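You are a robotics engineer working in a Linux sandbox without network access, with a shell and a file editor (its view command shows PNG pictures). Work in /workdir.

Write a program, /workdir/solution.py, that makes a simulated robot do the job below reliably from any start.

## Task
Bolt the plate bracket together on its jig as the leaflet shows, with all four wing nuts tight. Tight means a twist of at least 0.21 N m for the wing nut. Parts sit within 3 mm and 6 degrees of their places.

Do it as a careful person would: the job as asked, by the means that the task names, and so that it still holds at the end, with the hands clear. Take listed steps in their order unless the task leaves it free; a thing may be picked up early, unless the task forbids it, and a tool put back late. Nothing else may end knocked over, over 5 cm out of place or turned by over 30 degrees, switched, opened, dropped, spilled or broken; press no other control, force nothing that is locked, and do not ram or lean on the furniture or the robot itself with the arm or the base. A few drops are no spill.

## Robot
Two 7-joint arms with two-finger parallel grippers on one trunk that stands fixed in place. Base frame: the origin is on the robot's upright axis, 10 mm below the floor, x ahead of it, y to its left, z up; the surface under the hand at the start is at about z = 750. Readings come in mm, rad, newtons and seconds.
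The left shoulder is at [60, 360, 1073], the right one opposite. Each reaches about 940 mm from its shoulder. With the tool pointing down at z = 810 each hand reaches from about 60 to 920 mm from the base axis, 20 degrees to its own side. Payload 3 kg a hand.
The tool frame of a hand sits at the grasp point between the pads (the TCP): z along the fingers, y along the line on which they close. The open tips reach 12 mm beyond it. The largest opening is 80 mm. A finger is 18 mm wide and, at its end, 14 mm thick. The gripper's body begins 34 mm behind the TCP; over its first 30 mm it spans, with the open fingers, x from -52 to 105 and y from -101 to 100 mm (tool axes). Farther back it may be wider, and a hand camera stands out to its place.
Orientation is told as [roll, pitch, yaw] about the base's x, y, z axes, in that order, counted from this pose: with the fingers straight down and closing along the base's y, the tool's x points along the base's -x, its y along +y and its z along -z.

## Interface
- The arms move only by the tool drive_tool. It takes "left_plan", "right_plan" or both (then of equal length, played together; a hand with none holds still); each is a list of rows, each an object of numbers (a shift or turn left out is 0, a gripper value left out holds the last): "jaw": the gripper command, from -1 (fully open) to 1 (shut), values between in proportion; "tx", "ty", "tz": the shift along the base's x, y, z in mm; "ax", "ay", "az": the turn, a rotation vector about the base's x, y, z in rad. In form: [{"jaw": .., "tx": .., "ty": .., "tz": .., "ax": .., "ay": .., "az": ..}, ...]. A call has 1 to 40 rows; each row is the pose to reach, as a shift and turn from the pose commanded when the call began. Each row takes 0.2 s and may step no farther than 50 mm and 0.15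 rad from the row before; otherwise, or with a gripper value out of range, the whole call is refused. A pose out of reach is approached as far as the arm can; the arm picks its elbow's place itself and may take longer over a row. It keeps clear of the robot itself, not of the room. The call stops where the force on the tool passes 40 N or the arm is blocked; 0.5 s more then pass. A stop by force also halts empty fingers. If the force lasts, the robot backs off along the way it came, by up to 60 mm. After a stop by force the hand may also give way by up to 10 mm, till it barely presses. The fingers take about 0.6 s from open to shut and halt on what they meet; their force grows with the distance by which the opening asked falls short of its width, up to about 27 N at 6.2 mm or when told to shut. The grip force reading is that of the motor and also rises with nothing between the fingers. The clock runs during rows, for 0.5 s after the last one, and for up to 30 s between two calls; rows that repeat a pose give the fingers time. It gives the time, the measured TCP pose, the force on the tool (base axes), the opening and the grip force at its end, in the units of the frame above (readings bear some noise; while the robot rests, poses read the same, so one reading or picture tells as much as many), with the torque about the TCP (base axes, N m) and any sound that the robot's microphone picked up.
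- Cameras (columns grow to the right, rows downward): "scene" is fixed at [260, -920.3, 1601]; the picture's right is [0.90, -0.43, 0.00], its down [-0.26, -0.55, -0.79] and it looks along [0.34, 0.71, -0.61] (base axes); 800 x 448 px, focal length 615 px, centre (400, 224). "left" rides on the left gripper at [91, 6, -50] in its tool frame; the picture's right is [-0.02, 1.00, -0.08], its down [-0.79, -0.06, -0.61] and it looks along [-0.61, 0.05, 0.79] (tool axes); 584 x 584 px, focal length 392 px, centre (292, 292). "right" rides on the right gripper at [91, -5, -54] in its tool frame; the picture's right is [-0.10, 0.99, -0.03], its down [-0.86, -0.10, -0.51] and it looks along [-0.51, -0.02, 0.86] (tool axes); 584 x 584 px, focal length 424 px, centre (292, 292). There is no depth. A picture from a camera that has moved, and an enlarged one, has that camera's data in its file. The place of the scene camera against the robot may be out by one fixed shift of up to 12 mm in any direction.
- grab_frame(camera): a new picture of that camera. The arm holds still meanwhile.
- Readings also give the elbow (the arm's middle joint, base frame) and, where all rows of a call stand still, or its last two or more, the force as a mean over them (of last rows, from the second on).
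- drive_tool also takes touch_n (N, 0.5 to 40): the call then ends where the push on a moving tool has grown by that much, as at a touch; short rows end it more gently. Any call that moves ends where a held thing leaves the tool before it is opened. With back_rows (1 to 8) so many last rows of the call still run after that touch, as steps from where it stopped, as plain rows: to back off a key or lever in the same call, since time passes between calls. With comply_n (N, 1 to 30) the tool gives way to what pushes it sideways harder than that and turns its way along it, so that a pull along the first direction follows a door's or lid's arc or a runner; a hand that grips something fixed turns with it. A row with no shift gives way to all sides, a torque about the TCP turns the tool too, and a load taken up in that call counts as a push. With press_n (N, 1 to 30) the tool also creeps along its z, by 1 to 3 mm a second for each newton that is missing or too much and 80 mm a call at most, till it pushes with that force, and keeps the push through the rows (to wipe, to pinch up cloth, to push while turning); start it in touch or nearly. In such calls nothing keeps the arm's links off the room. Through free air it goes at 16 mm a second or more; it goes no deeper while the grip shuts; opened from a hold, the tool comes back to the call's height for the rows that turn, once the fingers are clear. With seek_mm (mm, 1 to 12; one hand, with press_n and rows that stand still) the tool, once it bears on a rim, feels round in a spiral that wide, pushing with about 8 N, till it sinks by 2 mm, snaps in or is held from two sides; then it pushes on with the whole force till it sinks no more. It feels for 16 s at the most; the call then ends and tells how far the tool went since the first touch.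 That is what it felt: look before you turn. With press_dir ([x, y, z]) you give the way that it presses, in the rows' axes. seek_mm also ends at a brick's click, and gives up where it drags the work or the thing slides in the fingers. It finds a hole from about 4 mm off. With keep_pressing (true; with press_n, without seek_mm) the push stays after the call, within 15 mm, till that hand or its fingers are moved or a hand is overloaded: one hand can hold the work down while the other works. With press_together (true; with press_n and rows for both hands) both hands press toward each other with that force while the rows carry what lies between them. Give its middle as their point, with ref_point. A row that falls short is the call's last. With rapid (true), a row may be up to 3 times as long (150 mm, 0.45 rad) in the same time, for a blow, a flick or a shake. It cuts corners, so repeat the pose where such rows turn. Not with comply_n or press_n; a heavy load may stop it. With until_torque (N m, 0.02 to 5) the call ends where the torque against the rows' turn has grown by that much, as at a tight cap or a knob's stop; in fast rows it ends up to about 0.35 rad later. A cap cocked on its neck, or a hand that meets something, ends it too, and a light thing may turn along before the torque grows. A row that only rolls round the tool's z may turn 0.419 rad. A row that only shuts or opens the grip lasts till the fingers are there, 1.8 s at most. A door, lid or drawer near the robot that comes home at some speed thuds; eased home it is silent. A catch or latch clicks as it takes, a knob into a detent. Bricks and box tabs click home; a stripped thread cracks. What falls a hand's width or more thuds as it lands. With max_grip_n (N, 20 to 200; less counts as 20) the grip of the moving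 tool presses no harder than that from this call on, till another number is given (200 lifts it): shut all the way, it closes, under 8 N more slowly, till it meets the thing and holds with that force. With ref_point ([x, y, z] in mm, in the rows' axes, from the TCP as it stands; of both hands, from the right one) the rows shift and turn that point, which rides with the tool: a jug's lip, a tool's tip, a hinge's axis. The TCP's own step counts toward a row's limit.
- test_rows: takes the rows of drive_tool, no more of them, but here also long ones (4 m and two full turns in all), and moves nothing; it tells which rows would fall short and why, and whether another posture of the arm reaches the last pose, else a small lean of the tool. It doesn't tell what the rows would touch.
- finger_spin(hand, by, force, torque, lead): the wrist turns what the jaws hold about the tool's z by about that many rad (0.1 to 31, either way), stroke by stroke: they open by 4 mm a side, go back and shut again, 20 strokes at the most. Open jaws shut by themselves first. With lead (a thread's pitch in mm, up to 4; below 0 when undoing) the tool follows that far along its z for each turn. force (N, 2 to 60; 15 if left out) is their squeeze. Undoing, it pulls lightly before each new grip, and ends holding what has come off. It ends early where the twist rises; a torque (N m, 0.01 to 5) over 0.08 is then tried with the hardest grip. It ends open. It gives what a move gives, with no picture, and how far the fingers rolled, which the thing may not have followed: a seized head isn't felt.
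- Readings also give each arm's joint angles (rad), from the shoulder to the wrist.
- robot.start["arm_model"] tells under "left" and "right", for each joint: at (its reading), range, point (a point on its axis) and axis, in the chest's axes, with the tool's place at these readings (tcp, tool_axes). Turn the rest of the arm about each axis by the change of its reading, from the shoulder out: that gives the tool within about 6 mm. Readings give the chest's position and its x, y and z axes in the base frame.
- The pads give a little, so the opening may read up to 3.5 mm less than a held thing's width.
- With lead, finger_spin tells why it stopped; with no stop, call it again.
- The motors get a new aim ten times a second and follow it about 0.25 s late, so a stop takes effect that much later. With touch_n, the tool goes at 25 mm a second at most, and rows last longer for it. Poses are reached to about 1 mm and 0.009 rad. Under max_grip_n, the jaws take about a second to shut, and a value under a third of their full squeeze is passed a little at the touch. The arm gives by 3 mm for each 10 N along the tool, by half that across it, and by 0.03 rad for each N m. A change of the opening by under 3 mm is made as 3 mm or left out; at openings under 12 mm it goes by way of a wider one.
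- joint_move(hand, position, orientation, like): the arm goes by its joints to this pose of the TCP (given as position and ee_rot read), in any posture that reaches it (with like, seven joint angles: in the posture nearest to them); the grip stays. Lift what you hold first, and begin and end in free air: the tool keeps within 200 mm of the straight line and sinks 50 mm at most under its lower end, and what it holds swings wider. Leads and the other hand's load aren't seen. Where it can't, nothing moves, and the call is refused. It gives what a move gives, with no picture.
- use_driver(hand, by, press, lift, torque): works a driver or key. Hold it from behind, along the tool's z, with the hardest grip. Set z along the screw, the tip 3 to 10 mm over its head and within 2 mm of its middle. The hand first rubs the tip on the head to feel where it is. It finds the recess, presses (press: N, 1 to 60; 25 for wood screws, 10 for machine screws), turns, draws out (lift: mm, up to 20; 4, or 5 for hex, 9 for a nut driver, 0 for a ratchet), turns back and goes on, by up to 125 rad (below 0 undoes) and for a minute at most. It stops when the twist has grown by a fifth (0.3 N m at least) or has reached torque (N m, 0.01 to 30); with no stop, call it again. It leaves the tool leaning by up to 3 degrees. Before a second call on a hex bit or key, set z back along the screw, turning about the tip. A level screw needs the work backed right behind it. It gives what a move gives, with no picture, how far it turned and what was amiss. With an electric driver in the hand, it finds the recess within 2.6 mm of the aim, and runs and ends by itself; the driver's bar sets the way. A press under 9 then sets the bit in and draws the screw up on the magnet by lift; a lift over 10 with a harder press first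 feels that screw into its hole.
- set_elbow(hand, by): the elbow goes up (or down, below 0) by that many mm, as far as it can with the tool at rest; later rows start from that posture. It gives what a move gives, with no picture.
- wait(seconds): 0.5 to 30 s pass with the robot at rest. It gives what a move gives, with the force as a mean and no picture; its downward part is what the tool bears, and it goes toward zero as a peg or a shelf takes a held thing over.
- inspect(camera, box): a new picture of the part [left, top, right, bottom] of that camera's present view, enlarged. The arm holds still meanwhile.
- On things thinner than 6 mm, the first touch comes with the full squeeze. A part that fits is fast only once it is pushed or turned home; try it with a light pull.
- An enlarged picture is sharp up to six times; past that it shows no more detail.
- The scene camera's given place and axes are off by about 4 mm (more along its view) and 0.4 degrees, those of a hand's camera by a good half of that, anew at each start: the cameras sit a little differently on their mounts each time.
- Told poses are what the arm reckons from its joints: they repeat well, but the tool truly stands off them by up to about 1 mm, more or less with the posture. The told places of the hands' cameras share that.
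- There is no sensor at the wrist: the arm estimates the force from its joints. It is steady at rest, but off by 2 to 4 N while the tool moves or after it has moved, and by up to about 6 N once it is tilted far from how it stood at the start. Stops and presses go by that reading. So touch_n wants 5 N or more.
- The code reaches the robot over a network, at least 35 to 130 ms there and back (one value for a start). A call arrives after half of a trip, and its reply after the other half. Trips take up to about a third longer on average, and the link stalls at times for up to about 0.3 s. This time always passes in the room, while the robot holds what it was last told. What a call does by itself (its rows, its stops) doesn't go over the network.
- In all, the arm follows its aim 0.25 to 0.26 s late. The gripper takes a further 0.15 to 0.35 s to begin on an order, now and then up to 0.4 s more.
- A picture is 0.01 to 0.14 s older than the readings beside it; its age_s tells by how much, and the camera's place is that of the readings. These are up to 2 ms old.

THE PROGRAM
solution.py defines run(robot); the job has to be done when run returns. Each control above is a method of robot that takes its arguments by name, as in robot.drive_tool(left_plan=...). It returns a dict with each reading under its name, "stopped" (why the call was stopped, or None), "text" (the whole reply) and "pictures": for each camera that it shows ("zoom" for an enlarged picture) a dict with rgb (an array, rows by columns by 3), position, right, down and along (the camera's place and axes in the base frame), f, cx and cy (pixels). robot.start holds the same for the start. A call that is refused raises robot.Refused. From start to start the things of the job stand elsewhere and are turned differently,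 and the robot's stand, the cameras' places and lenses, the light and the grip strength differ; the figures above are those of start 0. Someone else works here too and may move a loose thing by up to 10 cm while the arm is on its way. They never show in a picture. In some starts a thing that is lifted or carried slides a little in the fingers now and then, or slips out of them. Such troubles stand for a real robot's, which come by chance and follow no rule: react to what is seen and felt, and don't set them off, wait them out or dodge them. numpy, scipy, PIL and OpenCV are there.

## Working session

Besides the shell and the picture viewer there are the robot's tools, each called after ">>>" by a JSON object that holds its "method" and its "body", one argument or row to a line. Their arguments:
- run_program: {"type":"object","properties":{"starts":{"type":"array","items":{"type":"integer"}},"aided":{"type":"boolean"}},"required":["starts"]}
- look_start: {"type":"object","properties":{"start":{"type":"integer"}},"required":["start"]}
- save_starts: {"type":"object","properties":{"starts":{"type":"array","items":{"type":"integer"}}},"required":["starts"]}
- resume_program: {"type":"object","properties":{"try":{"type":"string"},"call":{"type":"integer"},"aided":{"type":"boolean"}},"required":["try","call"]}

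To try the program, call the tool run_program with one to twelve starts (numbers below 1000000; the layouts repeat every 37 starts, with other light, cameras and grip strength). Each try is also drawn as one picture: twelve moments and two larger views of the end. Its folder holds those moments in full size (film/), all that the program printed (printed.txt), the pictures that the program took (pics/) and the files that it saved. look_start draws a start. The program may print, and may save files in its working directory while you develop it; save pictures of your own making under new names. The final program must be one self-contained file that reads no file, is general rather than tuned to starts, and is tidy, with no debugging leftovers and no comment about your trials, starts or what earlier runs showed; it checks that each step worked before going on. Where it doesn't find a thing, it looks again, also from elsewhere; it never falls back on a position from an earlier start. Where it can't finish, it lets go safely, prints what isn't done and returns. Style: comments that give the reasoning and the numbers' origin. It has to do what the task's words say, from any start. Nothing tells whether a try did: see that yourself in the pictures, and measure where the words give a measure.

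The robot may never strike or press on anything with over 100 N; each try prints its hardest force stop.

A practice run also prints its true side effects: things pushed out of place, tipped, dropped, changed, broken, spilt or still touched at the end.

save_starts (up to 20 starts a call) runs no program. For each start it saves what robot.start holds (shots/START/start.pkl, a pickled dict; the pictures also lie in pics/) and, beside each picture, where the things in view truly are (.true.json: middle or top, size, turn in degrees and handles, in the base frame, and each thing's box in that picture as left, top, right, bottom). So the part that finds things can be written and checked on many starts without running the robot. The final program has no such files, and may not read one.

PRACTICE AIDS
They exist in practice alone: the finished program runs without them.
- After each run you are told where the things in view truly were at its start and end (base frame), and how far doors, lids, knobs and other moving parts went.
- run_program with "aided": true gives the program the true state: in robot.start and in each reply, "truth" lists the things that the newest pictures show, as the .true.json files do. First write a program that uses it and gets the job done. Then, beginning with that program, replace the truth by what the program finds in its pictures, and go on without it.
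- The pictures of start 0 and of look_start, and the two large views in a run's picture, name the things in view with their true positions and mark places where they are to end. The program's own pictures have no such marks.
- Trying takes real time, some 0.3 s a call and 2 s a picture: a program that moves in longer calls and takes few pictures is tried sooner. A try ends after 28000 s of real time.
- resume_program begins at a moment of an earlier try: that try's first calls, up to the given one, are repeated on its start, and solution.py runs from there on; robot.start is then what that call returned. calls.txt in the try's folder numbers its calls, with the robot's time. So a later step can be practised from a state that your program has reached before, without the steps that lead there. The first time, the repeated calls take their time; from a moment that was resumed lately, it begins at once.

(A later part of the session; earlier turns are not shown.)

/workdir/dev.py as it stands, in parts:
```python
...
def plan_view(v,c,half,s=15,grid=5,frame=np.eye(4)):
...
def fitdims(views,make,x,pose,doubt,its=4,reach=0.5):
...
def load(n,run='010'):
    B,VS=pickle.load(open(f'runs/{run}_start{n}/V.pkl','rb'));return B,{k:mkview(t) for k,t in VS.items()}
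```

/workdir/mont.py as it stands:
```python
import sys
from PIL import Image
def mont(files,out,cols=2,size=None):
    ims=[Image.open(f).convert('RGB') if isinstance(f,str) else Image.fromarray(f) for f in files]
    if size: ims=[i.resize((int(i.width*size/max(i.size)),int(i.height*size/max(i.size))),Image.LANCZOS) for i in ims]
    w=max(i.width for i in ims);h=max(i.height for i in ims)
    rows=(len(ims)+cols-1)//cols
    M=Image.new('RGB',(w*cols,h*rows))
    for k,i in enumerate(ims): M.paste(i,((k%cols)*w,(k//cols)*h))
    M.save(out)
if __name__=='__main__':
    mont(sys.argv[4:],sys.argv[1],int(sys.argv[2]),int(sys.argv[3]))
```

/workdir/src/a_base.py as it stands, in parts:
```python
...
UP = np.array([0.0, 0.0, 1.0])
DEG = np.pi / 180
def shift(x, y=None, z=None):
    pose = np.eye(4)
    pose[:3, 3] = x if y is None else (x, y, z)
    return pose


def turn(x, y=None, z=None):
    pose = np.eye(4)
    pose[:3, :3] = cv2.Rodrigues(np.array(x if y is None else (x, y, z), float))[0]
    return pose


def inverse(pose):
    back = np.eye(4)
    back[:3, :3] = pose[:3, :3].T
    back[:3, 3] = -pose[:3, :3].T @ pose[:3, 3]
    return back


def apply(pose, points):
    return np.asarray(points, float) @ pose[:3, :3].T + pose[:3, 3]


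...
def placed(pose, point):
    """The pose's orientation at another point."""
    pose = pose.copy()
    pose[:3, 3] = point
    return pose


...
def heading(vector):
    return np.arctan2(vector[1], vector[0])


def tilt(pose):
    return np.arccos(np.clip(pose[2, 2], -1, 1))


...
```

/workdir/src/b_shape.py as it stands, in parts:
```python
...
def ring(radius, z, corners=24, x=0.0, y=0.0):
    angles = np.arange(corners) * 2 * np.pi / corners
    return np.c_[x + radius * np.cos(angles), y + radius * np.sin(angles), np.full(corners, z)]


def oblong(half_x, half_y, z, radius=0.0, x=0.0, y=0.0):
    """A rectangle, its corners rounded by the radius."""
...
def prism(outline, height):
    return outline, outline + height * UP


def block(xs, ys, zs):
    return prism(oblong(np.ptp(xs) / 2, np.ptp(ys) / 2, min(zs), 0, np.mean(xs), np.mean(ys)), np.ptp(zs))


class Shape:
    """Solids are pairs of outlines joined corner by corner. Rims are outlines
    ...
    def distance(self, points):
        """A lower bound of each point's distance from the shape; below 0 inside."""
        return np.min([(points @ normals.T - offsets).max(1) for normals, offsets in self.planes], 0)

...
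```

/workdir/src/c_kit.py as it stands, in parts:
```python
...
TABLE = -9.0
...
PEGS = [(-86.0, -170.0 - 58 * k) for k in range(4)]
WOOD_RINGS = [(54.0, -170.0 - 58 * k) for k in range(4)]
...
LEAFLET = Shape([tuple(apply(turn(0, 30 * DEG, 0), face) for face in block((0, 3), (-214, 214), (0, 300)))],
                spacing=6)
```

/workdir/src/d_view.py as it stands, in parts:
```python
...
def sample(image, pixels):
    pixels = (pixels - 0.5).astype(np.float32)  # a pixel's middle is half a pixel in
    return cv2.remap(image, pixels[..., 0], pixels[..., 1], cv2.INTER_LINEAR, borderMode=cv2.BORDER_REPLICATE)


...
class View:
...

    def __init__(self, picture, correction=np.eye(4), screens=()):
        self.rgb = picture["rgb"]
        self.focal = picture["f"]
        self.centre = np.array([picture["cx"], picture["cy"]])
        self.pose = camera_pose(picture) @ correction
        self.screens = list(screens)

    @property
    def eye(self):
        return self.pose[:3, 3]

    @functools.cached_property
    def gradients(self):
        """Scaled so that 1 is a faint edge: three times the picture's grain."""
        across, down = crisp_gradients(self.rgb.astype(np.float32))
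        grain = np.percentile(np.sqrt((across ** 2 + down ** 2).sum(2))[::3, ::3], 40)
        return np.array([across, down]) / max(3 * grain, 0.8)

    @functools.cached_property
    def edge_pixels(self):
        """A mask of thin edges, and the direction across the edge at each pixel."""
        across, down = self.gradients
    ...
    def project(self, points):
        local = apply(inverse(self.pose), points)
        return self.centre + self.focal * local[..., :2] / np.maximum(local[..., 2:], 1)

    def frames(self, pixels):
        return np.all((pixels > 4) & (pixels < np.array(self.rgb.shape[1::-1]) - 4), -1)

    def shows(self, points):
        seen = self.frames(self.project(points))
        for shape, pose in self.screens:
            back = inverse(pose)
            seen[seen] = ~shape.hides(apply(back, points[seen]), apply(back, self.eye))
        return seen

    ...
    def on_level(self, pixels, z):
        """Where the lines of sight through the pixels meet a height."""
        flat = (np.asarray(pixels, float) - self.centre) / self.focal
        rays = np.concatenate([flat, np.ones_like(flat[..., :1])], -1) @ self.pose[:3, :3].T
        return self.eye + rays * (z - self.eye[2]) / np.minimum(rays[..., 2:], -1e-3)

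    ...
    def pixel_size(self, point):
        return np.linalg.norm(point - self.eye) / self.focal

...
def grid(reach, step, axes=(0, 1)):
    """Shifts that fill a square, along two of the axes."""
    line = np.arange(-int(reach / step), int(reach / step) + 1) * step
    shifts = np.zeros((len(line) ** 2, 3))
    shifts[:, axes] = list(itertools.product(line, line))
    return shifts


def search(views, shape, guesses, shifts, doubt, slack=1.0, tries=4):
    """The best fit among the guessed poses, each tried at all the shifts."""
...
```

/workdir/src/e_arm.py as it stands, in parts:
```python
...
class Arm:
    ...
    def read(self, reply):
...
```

View /workdir/tmp/m.png

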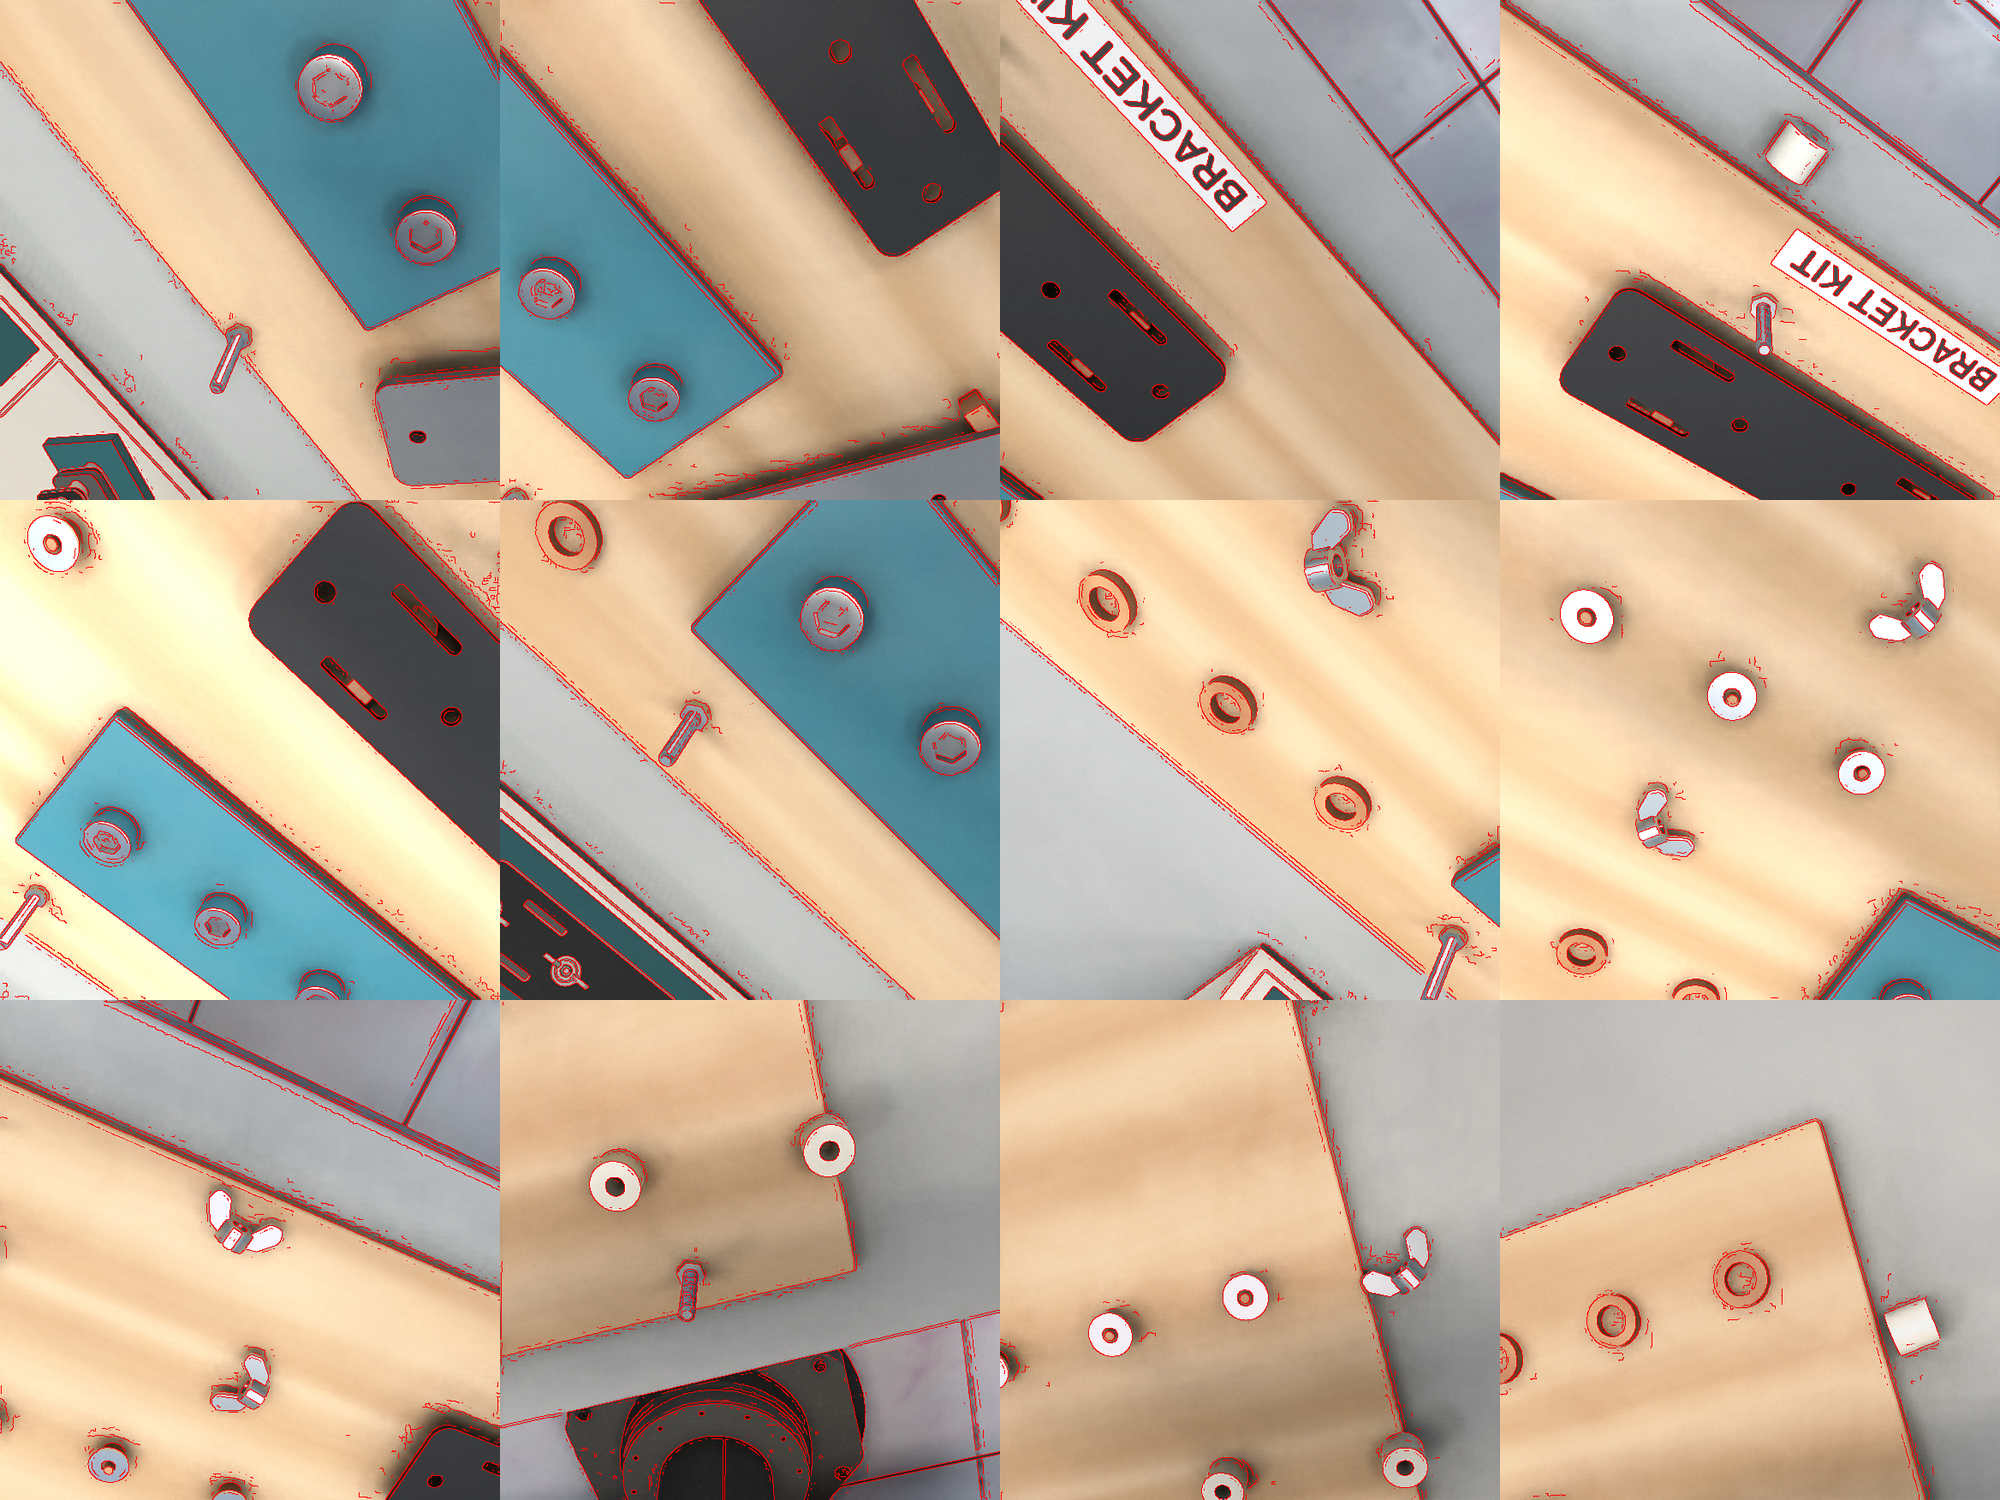

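View /workdir/tmp/m2.png

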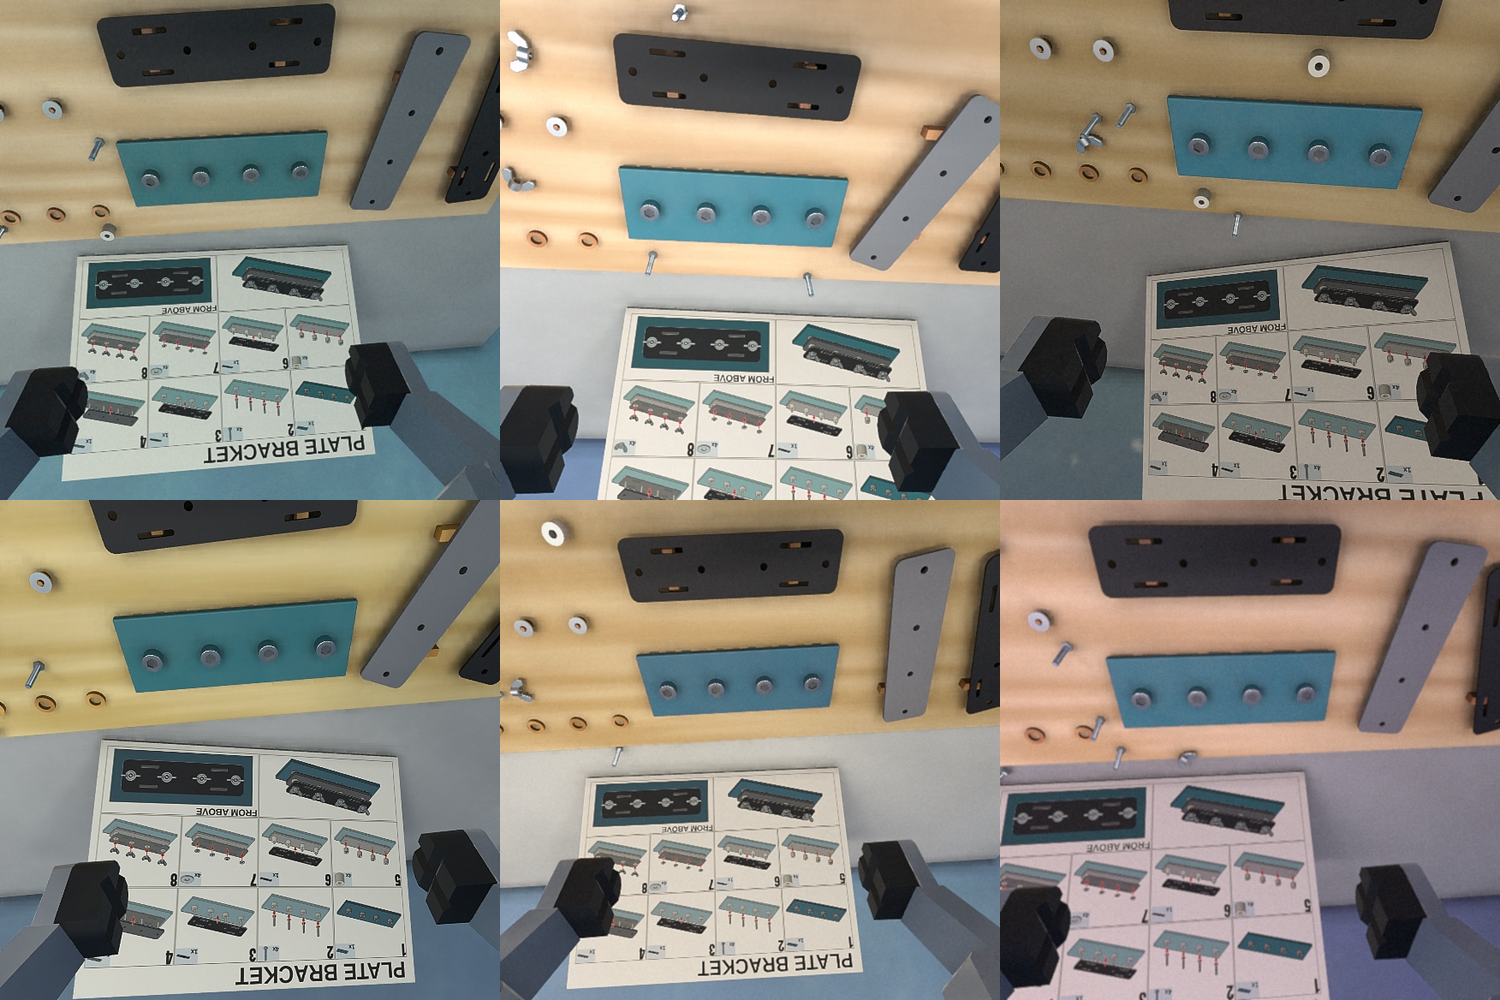

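```bash
cd /workdir && cat > t3.py <<'E'
exec(open('dev.py').read())
B,V=load(8);v=V['ov']
g=[B@shift(175,0,TABLE)@turn(0,0,y*DEG) for y in np.arange(-21,22,1.5)]
q,s2=search([v],LEAFLET,g,grid(100,3),[8,8,1,.002,.002,.1],3)
mk=lambda x:Shape([tuple(apply(turn(0, 30 * DEG, 0), face) for face in block((0, 1), (-x[0], x[0]), (0, x[1])))],spacing=6)
x,q,s=fitdims([v],mk,[214,300],q,[5,5,.5,.002,.05,.1],6,3);print(x,inverse(B)@q,s)
F=q@turn(0,30*DEG,0)@shift(0,0,150)
R=np.eye(4);R[:3,:3]=np.c_[-F[:3,1],F[:3,2],-F[:3,0]]
a=plan_view(v,F[:3,3],230,2,20,R)
def mosaic(B,V,z,x0,x1,y0,y1,s=2):
    X,Y=np.meshgrid(np.arange(x1*s,x0*s,-1)/s,np.arange(y1*s,y0*s,-1)/s,indexing='ij')
    P=apply(B,np.stack([X,Y,0*X+z],-1));best=np.full(X.shape,1e9);im=np.zeros(X.shape+(3,),np.uint8)
    for k,v in V.items():
        if k=='ov':continue
        px=v.project(P);d=np.abs(px-292).max(-1);m=(d<best)&(d<290);im[m]=sample(v.rgb,px)[m];best[m]=d[m]
    return im
ims=[]
for n in (0,3,7,13):
    B,V=load(n);im=mosaic(B,V,0,-290,150,-430,430,1.15)
    def px(x,y):return (int((430-y)*1.15),int((150-x)*1.15))
    cv2.rectangle(im,px(-227,-385),px(100,385),(255,0,0))
    for x,y in PEGS+WOOD_RINGS: cv2.circle(im,px(x,y),2,(255,0,0),-1)
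    ims.append(im)
mont(ims,'tmp/m.png',2);mont([a],'tmp/m2.png',1)
for n in (0,2,3,7,8,13):
    B,V=load(n);W=[v for k,v in V.items() if k!='ov']
    mk=lambda x:Shape([block(x[:2],x[2:4],(-9,0))],spacing=4)
    x,q,s=fitdims(W,mk,[-227,100,-385,385],B,[.01]*3+[1e-5]*3,5,3);print(n,x,s)
E
python3 t3.py
```

```text
[213.795 300.324] [[  1.      0.031   0.    186.93 ]
 [ -0.031   0.999   0.007 -54.034]
 [  0.     -0.007   1.     -9.546]
 [  0.      0.      0.      1.   ]] 0.8790697674418605
0 [-224.446  104.422 -388.64   388.192] 0.5355860792351355
2 [-225.347  104.773 -388.98   388.753] 0.32885976846360776
3 [-225.096  103.685 -389.68   388.963] 0.5622643423151394
7 [-225.469  103.499 -388.557  388.636] 0.5272142038893513
8 [-225.627  103.376 -388.985  388.964] 0.30558241550827125
13 [-225.122  103.699 -389.24   388.093] 0.48182648401495687
```

View /workdir/tmp/m.png

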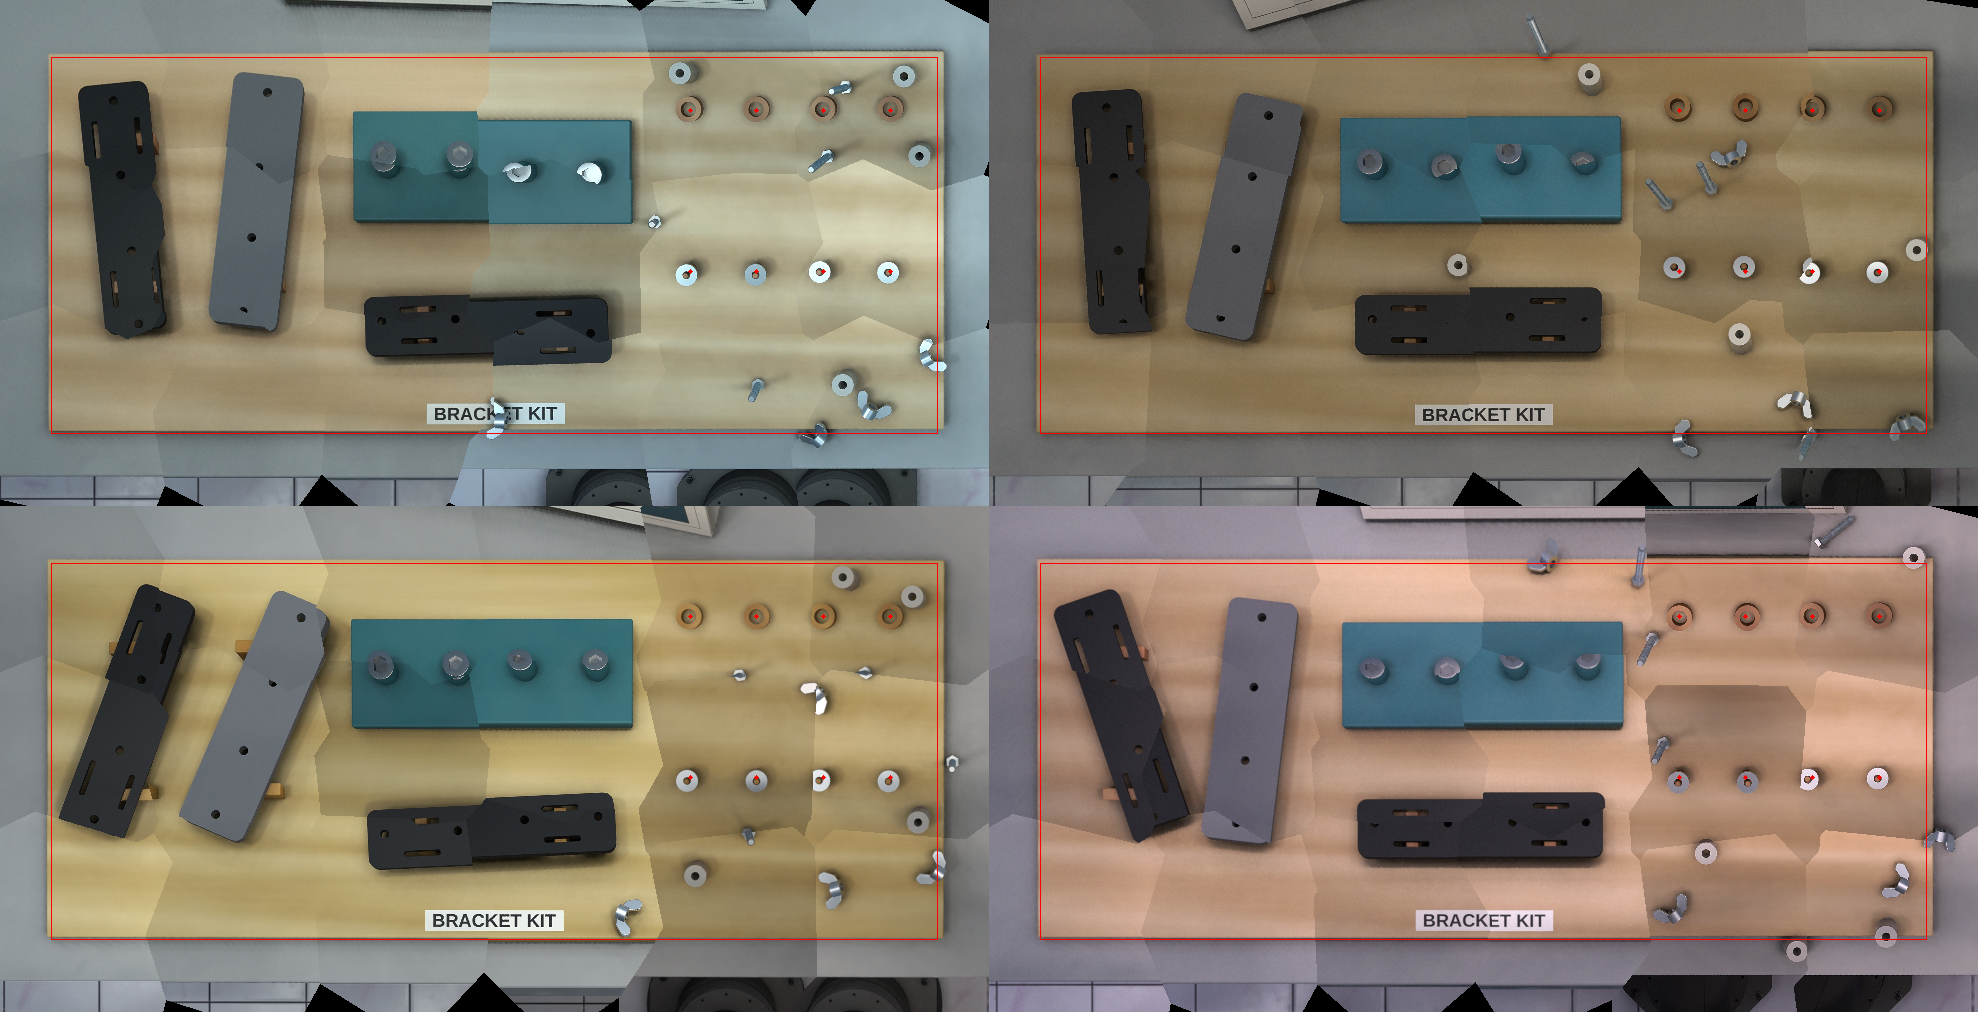

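View /workdir/tmp/m2.png

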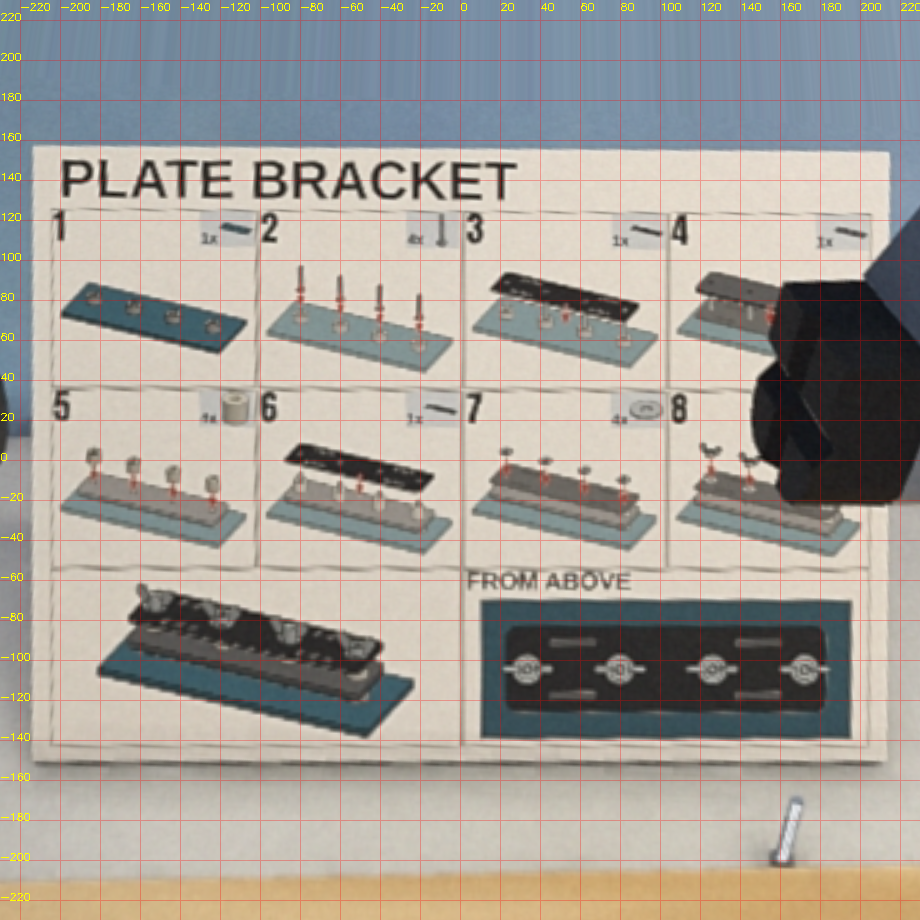

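```bash
cd /workdir && cat > src/c_kit.py <<'E'
# ---------------------------------------------------------------------------
# The kit, measured in close-up pictures. A part's frame has its origin in the
# middle of its foot and z up as it is assembled. The board's frame lies on the
# board's top under the middle of the jig, y along the row of sockets.
# ---------------------------------------------------------------------------

HEX = 1 / np.sqrt(3)  # a hexagon's corner radius for each mm across its flats
STATIONS = (-90.0, -30.0, 30.0, 90.0)  # sockets along the jig, holes along the plates
TABLE = -9.0
TABLE_EDGE = -258.0
JIG_TOP = 10.0
SOCKET_TOP = 21.6
SOCKET_FLOOR = 17.8
REST_TOP = 14.0
PEG_TOP = 9.7
BOLT_LENGTH = 38.8
PEGS = [shift(-86, -170 - 58 * k, 0) for k in range(4)]
WOOD_RINGS = [shift(55, -170 - 58 * k, 0) for k in range(4)]
RESTS = ([shift(-136, y, 0) for y in (-60, 60)]
         + [shift(x, y, 0) @ turn(0, 0, np.pi / 2) for x in (-100, 20) for y in (200, 310)])
WING = np.array([(4, 1.1), (10.9, 3.3), (16.1, 11.1), (15.3, 14.8), (13.4, 16.5), (9.1, 15.9), (4, 6.1)])


def tube(radius, bore, height):
    """The solid and the two rims of a bored cylinder."""
    return [prism(ring(radius, 0), height)], [(ring(bore, 0), -UP), (ring(bore, height), UP)]


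def sheet(thickness, slotted):
    holes = [ring(3.6, thickness, 24, 0, y) for y in STATIONS]
    slots = [oblong(2.5, 15, thickness, 2.4, x, y) for x in (-17, 17) for y in (-60, 60)] if slotted else []
    return Shape([prism(oblong(28, 104, 0, 9), thickness)], [(rim, UP) for rim in holes + slots], 2.0)


def wing_nut():
    hub, rims = tube(6.5, 3.25, 8.0)
    wings = [tuple(np.c_[side * WING[:, 0], np.full(len(WING), y), WING[:, 1]] for y in (-1.27, 1.27))
             for side in (1, -1)]
    return Shape(hub + wings, rims)


def bolt_end(length):
    """The chamfered end of a bolt's shank, as far as it stands out."""
    chamfer = BOLT_LENGTH - 1.0
    return [(ring(3, BOLT_LENGTH - length), ring(3, chamfer)), (ring(3, chamfer), ring(2, BOLT_LENGTH))]


def leaflet():
    """A card that leans back, with the frame and the dark panel that are printed on it."""
    lean = turn(0, -60 * DEG, 0)
    drawn = [oblong(133, 205, 0, 0, 141), oblong(34, 92.5, 0, 0, 46, -102.5)]
    return Shape([tuple(apply(lean, face) for face in block((0, 305), (-214, 214), (-1, 0)))],
                 [(apply(lean, outline), lean[:3, 2]) for outline in drawn], 6)


BOARD = Shape([block((-225, 104), (-389, 389), (TABLE, 0))], [(oblong(9, 60, 0, 0, -210.5), UP)], 2)
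JIG = Shape([block((-45, 45), (-120, 120), (0, JIG_TOP))]
            + [prism(ring(10.4, JIG_TOP, 24, 0, y), SOCKET_TOP - JIG_TOP) for y in STATIONS], spacing=4)
SOCKET = Shape([prism(ring(10.4, JIG_TOP), SOCKET_TOP - JIG_TOP)], [(ring(10.6 * HEX, SOCKET_TOP, 6), UP)], 0.6)
WOOD_RING = Shape(*tube(11, 6.5, 5))
PEG = Shape([prism(ring(5.3, 0), PEG_TOP), prism(ring(2.3, PEG_TOP), 2)])
REST = Shape([block((-24, 24), (-5, 5), (0, REST_TOP))])
LEAFLET = leaflet()


class Kind:
    """A kind of part: how many there are, in how many turns about its axis it looks the
    same, and the rolls about that axis in which it can lie on its side."""

    def __init__(self, name, shape, count, fold, rolls=()):
        self.name, self.shape, self.count, self.fold = name, shape, count, fold
        yaws = [turn(0, 0, k * np.pi / 12) for k in range(24)]
        attitudes = yaws[:24 // fold] + [yaw @ turn(0, np.pi / 2, 0) @ turn(0, 0, roll * DEG)
                                         for yaw in yaws for roll in rolls]
        self.rests = [self.resting(attitude) for attitude in attitudes]

    def resting(self, attitude):
        """The pose with its middle over the origin and its lowest point on z = 0."""
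        pose = placed(attitude, 0) @ shift(-self.shape.middle)
        return shift(0, 0, -apply(pose, self.shape.corners)[:, 2].min()) @ pose


BOLT = Kind("bolt", Shape([prism(ring(10 * HEX, 0, 6), 3.9)] + bolt_end(BOLT_LENGTH - 3.9)), 4, 6, [30])
PLATE = Kind("plate", sheet(3, True), 2, 2)
LINER = Kind("liner", sheet(5, False), 1, 2)
SPACER = Kind("spacer", Shape(*tube(9, 3.5, 16)), 4, 24, [0])
WASHER = Kind("washer", Shape(*tube(9, 3.3, 1.6)), 4, 24)
NUT = Kind("wing nut", wing_nut(), 4, 2, [73, 90, 107])  # it rolls on its hub till a wing touches


class Part:
    def __init__(self, kind, pose, support):
        self.kind, self.shape, self.pose, self.support = kind, kind.shape, pose, support

    @property
    def middle(self):
        return apply(self.pose, self.shape.middle)


E
cat > src/f_bench.py <<'E'
# ---------------------------------------------------------------------------
# What lies where on the bench.
# ---------------------------------------------------------------------------

SEEN = 0.55  # a part that is there has about 0.8 of its edges borne out; clutter gives up to 0.45


class Relief:
    """The height of the topmost thing over each square mm of the table."""

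    SIZE = (1400, 2000)
    CORNER = np.array([0, -900])

    def __init__(self, table, things):
        self.heights = np.full(self.SIZE, table, np.float32)
        self.widened = {0: self.heights}
        for shape, pose in things:
            for solid, (normals, offsets) in zip(shape.solids, shape.planes):
                outline = apply(pose, np.vstack(solid))[:, :2] - self.CORNER
                low = np.floor(outline.min(0)).astype(int)
                mask = np.zeros(np.ceil(outline.max(0)).astype(int) - low + 1, np.uint8)
                cv2.fillConvexPoly(mask, cv2.convexHull(np.round(outline - low)[:, ::-1].astype(np.int32)), 1)
                cells = np.argwhere(mask) + low
                normals = normals @ pose[:3, :3].T
                upper = normals[:, 2] > 0.2
                normals, offsets = normals[upper], offsets[upper] + normals[upper] @ pose[:3, 3]
                tops = ((offsets - (cells + self.CORNER) @ normals[:, :2].T) / normals[:, 2]).min(1)
                cells = tuple(np.clip(cells, 0, np.array(self.SIZE) - 1).T)
                self.heights[cells] = np.maximum(self.heights[cells], tops)

    def under(self, points, margin=0):
        """The greatest height within the margin (mm) of each point."""
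        if margin not in self.widened:
            disc = cv2.getStructuringElement(cv2.MORPH_ELLIPSE, (2 * margin + 1,) * 2)
            self.widened[margin] = cv2.dilate(self.heights, disc)
        cells = (np.asarray(points)[..., :2] - self.CORNER + 0.5).astype(int)
        return self.widened[margin].take(cells @ (self.SIZE[1], 1), mode="clip")

    def clearance(self, points, margin):
        return np.min(points[:, 2] - self.under(points, margin))


class Bench:
    def __init__(self, board, leaflet_pose):
        self.board, self.leaflet = board, leaflet_pose
        self.level = board[2, 3]
        self.fixtures = [(JIG, board), (LEAFLET, leaflet_pose)] + [
            (shape, board @ pose) for shape, poses in ((PEG, PEGS), (WOOD_RING, WOOD_RINGS), (REST, RESTS))
            for pose in poses]
        self.loose, self.fitted = [], []

    def things(self, without=None):
        return self.fixtures + [(part.shape, part.pose) for part in self.loose + self.fitted if part is not without]

    def relief(self, without=None):
        return Relief(self.level + TABLE, [(BOARD, self.board)] + self.things(without))

    def missing(self, kind):
        return sum(part.kind is kind for part in self.loose + self.fitted) < kind.count

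    def unexplained(self, view):
        """A mask of the view's edges that no known thing accounts for."""
        known = np.zeros(view.rgb.shape[:2], np.uint8)
        for shape, pose in self.things() + view.screens:
            view.fill(known, shape, pose)
        for pixel in view.project(BOARD.edges(self.board, view.eye)[0]):
            cv2.circle(known, pixel.astype(int).tolist(), 2, 1, -1)
        edges = view.strong_edges & ~cv2.dilate(known, np.ones((11, 11), np.uint8)).astype(bool)
        spots = apply(inverse(self.board), view.on_level(np.argwhere(edges)[:, ::-1], self.level + TABLE))
        edges[edges] = spots[:, 0] > TABLE_EDGE + 3
        return edges.astype(np.float32)

    def identify(self, view, pixel, kinds, floor):
        """The small part that explains most of the edges near a pixel, if any does."""
        found = []
        near = view.on_level(pixel, self.level + 8) + grid(12, 6)
        levels, counts = np.unique(np.round(floor.under(near) - self.level), return_counts=True)
        for kind in kinds:
            guesses = []
            for level, rest in itertools.product(self.level + levels[counts > 2], kind.rests):
                spot = view.on_level(pixel, level + apply(rest, kind.shape.middle)[2])
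                guesses.append(shift(spot[0], spot[1], level) @ rest)
            pose, support = search([view], kind.shape, guesses, grid(12, 1), (3, 3, 0.5, 0.1, 0.1, 0.2), tries=3)
            length = len(kind.shape.edges(pose, view.eye)[0])
            found.append(((support - 0.4) * length ** 0.5, Part(kind, pose, support)))
        self.last = found
        part = max(found, key=lambda entry: entry[0])[1]
        return part if part.support > SEEN else None

    def discover(self, view, kinds):
        """Add the small parts that the view shows and that aren't known yet."""
        edges, floor = self.unexplained(view), self.relief()
        scale = 1 / view.pixel_size(view.on_level(np.array(edges.shape) / 2, self.level))
        for _ in range(20):
            density = cv2.GaussianBlur(edges, (0, 0), 6 * scale) * scale  # mm of edge for each square mm
            _, most, _, pixel = cv2.minMaxLoc(density)
            if most < 0.06:
                break
            cv2.circle(edges, pixel, int(10 * scale), 0, -1)
            if min(*pixel, len(edges) - max(pixel)) < 12 * scale:
                continue  # cut by the picture's border: a neighbouring picture has all of it
            part = self.identify(view, pixel, kinds, floor)
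            SEEDS.append((view, pixel, most, self.last))
            if part and all(other.shape.distance(apply(inverse(other.pose), [part.middle])) > 3
                            for other in self.loose + self.fitted):
                self.loose.append(part)
                edges *= self.unexplained(view)
SEEDS=[]

E
python3 - <<'E'
s=open('/workdir/src/d_view.py').read()
s=s.replace('''    @functools.cached_property
    def edge_distances(self):''','''    @property
    def strong_edges(self):
        """Edges without the ragged rims of shadows, which are under 6 grey levels a pixel."""
        return self.edge_pixels[0] & (np.square(self.gradients).sum((0, 3)) > 2.5 ** 2)

    @functools.cached_property
    def edge_distances(self):''')
s=s.replace('''    def frames(self, pixels):''','''    def fill(self, mask, shape, pose):
        for solid in shape.solids:
            outline = self.project(apply(pose, np.vstack(solid))).clip(-30000, 30000)
            cv2.fillConvexPoly(mask, cv2.convexHull(outline.astype(np.int32)), 1)

    def frames(self, pixels):''')
open('/workdir/src/d_view.py','w').write(s)
E
cat > t4.py <<'E'
exec(open('dev.py').read())
ims=[]
for n in map(int,sys.argv[1:]):
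    B,V=load(n);v=V.pop('ov');t=time.time()
    g=[B@shift(175,0,TABLE)@turn(0,0,y*DEG) for y in np.arange(-24,25,1.5)]
    q,s2=search([v],LEAFLET,g,grid(120,3),[8,8,1,.002,.002,.1],3)
    print(n,'leaf',apply(inverse(B),q[:3,3]),round((heading(q[:,0])-heading(B[:,0]))/DEG,1),round(s2,2))
    b=Bench(B,q)
    for kind,nom in ((PLATE,shift(-136,0,14)),(LINER,shift(-40,200,14)@turn(0,0,np.pi/2)),(PLATE,shift(-40,310,14)@turn(0,0,np.pi/2))):
        W=[v for v in V.values() if v.shows((B@nom)[None,:3,3])[0]]
        p,s=search(W,kind.shape,[B@nom@turn(0,0,y*DEG) for y in range(-30,31,3)],grid(24,2),[5,5,.5,.01,.01,.1],2);b.loose.append(Part(kind,p,s))
    for peg in PEGS:
        g=B@peg@shift(0,0,PEG_TOP);v=min(V.values(),key=lambda v:np.abs(v.project(g[:3,3])-292).max())
        b.loose.append(Part(WASHER,*search([v],WASHER.shape,[g],grid(5,1),[3,3,.5,.01,.01,.01])))
    SEEDS.clear()
    for v in V.values(): b.discover(v,(BOLT,SPACER,NUT))
    print(' | '.join('%s %s %d %.2f'%(p.kind.name,apply(inverse(B),p.middle).round().astype(int).tolist(),tilt(p.pose)/DEG,p.support) for p in sorted(b.loose,key=lambda p:p.kind.name)))
    print(len(SEEDS),time.time()-t,[sum(p.kind is k for p in b.loose) for k in (BOLT,SPACER,NUT)])
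    for v,px,most,f in SEEDS:
        p=max(f,key=lambda e:e[0])[1]
        im=v.rgb.copy();P=v.project(p.shape.edges(p.pose,v.eye)[0]).astype(int).clip(0,583);im[P[:,1],P[:,0]]=(0,255,0) if p.support>SEEN else (255,0,0)
        im=cv2.getRectSubPix(im,(140,140),px);cv2.putText(im,'%d %.2f '%(n,most)+' '.join('%d'%(e[1].support*100) for e in f),(1,12),0,.42,(255,0,255),1);ims.append(im)
mont(ims,'tmp/m.png',14)
E
python3 t4.py 0 2 3 7 8 13
```

```text
0 leaf [155.097 -24.445  -9.384] -2.2 0.86
bolt [-42, -140, 19] 0 0.93 | bolt [75, -306, 20] 0 0.92 | bolt [-184, -229, 19] 0 0.80 | bolt [15, -290, 19] 0 0.88 | liner [-37, 202, 16] 0 0.96 | plate [-135, 2, 15] 0 0.79 | plate [-41, 315, 15] 0 0.86 | spacer [-206, -54, 9] 98 0.61 | spacer [87, -169, 8] 0 0.85 | spacer [-179, -307, 8] 0 0.85 | spacer [19, -370, 8] 0 0.93 | spacer [85, -357, 8] 3 0.89 | washer [-84, -171, 11] 0 0.85 | washer [-84, -228, 11] 0 0.92 | washer [-84, -287, 11] 0 0.90 | washer [-85, -344, 11] 0 1.00 | wing nut [-212, -4, 6] 89 0.74 | wing nut [-201, -329, 6] 90 0.74 | wing nut [-158, -379, 6] 90 0.73
54 24.923858642578125 [4, 5, 3]
2 leaf [184.458  69.305  -8.9  ] -1.3 0.87
bolt [186, 195, -3] 90 0.59 | bolt [98, 100, 20] 0 0.85 | bolt [-172, -16, 22] 89 0.65 | bolt [-183, -52, 19] 0 0.81 | bolt [74, -95, 20] 0 0.79 | bolt [-204, -325, 20] 0 0.82 | liner [-35, 201, 16] 0 0.85 | plate [-137, -2, 16] 0 0.99 | plate [-37, 314, 15] 0 0.91 | spacer [-212, 48, 9] 79 0.70 | spacer [-241, -78, -1] 81 0.70 | spacer [-159, -310, 8] 0 0.86 | spacer [-166, -387, 8] 0 0.95 | spacer [22, -402, 0] 90 0.84 | washer [-83, -170, 11] 0 0.89 | washer [-84, -228, 11] 0 0.92 | washer [-82, -286, 11] 0 0.88 | washer [-82, -344, 11] 0 0.99 | wing nut [-20, -226, 6] 90 0.84 | wing nut [-144, -187, 6] 91 0.65 | wing nut [-210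, -218, 7] 89 0.64 | wing nut [-89, -405, -3] 92 0.56
57 27.208298444747925 [6, 5, 4]
3 leaf [192.176   5.815  -7.655] 16.2 0.79
bolt [149, 146, -4] 89 0.58 | bolt [137, 188, -4] 89 0.58 | bolt [-223, 2, 5] 90 0.60 | bolt [-29, -160, 19] 2 0.75 | bolt [104, -53, 20] 0 0.65 | bolt [-15, -199, 19] 0 0.83 | bolt [-234, -281, 19] 0 0.76 | liner [-45, 200, 17] 0 0.79 | plate [-136, 0, 16] 0 0.92 | plate [-38, 315, 16] 0 0.92 | spacer [-83, 20, 8] 0 0.82 | spacer [-213, 48, 9] 98 0.67 | spacer [-213, 30, 9] 81 0.67 | spacer [-213, 15, 9] 81 0.67 | spacer [142, -51, 0] 90 0.58 | spacer [76, -94, 8] 0 0.89 | spacer [-150, -224, 8] 3 0.95 | spacer [-65, -377, 8] 1 0.87 | spacer [95, -383, 9] 91 0.66 | washer [-85, -169, 11] 0 0.92 | washer [-85, -228, 11] 0 0.99 | washer [-85, -287, 11] 0 0.99 | washer [-84, -344, 11] 0 1.00 | wing nut [13, -215, 7] 89 0.86 | wing nut [-203, -272, 6] 90 0.69 | wing nut [-231, -173, -3] 90 0.67 | wing nut [-217, -367, 6] 91 0.71
38 17.62456774711609 [7, 9, 4]
7 leaf [174.775  18.908  -8.105] -11.9 0.83
bolt [162, 7, -4] 92 0.56 | bolt [-225, 27, 5] 90 0.56 | bolt [127, -153, 5] 90 0.65 | bolt [3, -213, 19] 0 0.78 | bolt [-134, -220, 19] 0 0.74 | bolt [5, -324, 19] 0 0.83 | bolt [-72, -398, 19] 0 0.72 | liner [-44, 198, 17] 0 0.98 | plate [-139, -1, 15] 0 0.97 | plate [-36, 311, 16] 0 0.96 | spacer [-212, 49, 9] 80 0.68 | spacer [-217, -53, 9] 101 0.57 | spacer [-166, -176, 8] 1 0.84 | spacer [-119, -370, 8] 0 0.93 | spacer [-5, -384, 0] 91 0.56 | spacer [-30, -384, 9] 91 0.56 | spacer [85, -309, 8] 0 0.88 | spacer [69, -366, 8] 0 0.91 | washer [-86, -170, 11] 0 0.85 | washer [-86, -228, 11] 0 0.95 | washer [-86, -286, 11] 0 0.85 | washer [-87, -344, 11] 0 0.95 | wing nut [-210, -115, 6] 90 0.71 | wing nut [-16, -280, 6] 89 0.76 | wing nut [-181, -296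, 6] 93 0.58 | wing nut [-164, -381, 6] 93 0.68
52 26.110158681869507 [7, 8, 4]
8 leaf [185.637 -54.398  -8.444] -1.4 0.83
bolt [114, -193, 11] 0 0.75 | bolt [-65, -375, 19] 0 0.76 | bolt [0, -308, 19] 0 0.75 | bolt [-69, -399, 10] 0 0.77 | liner [-38, 205, 16] 0 0.90 | plate [-135, 0, 15] 0 0.76 | plate [-42, 308, 15] 0 0.93 | spacer [-216, -16, 8] 0 0.83 | spacer [-214, -54, 9] 80 0.74 | spacer [-170, -159, 8] 0 0.90 | spacer [-248, -273, 0] 89 0.88 | spacer [-220, -357, 8] 0 0.98 | washer [-86, -172, 11] 0 0.82 | washer [-86, -229, 11] 0 0.91 | washer [-85, -288, 10] 0 0.82 | washer [-85, -344, 11] 0 0.87 | wing nut [187, -189, -2] 90 0.60 | wing nut [-6, -276, 7] 92 0.91 | wing nut [-228, -200, 6] 84 0.59 | wing nut [-210, -321, 6] 90 0.69 | wing nut [-134, -365, 6] 92 0.76
45 21.96453094482422 [4, 5, 5]
13 leaf [ 148.761 -104.533   -9.073] 0.0 0.78
bolt [-221, 17, -4] 90 0.58 | bolt [-55, -157, 19] 0 0.80 | bolt [84, -134, 19] 0 0.73 | bolt [37, -147, 19] 0 0.77 | bolt [129, -305, -4] 89 0.59 | bolt [149, -143, -4] 90 0.60 | liner [-45, 198, 17] 0 0.94 | plate [-135, 0, 15] 0 0.84 | plate [-35, 306, 16] 0 0.86 | spacer [-212, -37, 9] 85 0.60 | spacer [-148, -193, 8] 0 0.88 | spacer [-234, -270, -1] 0 0.72 | spacer [-216, -351, 8] 0 0.89 | spacer [106, -375, 8] 4 1.00 | washer [-85, -170, 11] 0 0.83 | washer [-85, -229, 10] 0 0.86 | washer [-85, -286, 11] 0 0.88 | washer [-84, -345, 11] 0 1.00 | wing nut [101, -55, 7] 90 0.59 | wing nut [155, -256, 16] 92 0.56 | wing nut [-198, -165, 6] 89 0.70 | wing nut [-141, -397, -3] 83 0.65 | wing nut [-175, -360, 6] 91 0.67
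57 31.138599634170532 [6, 5, 5]
```

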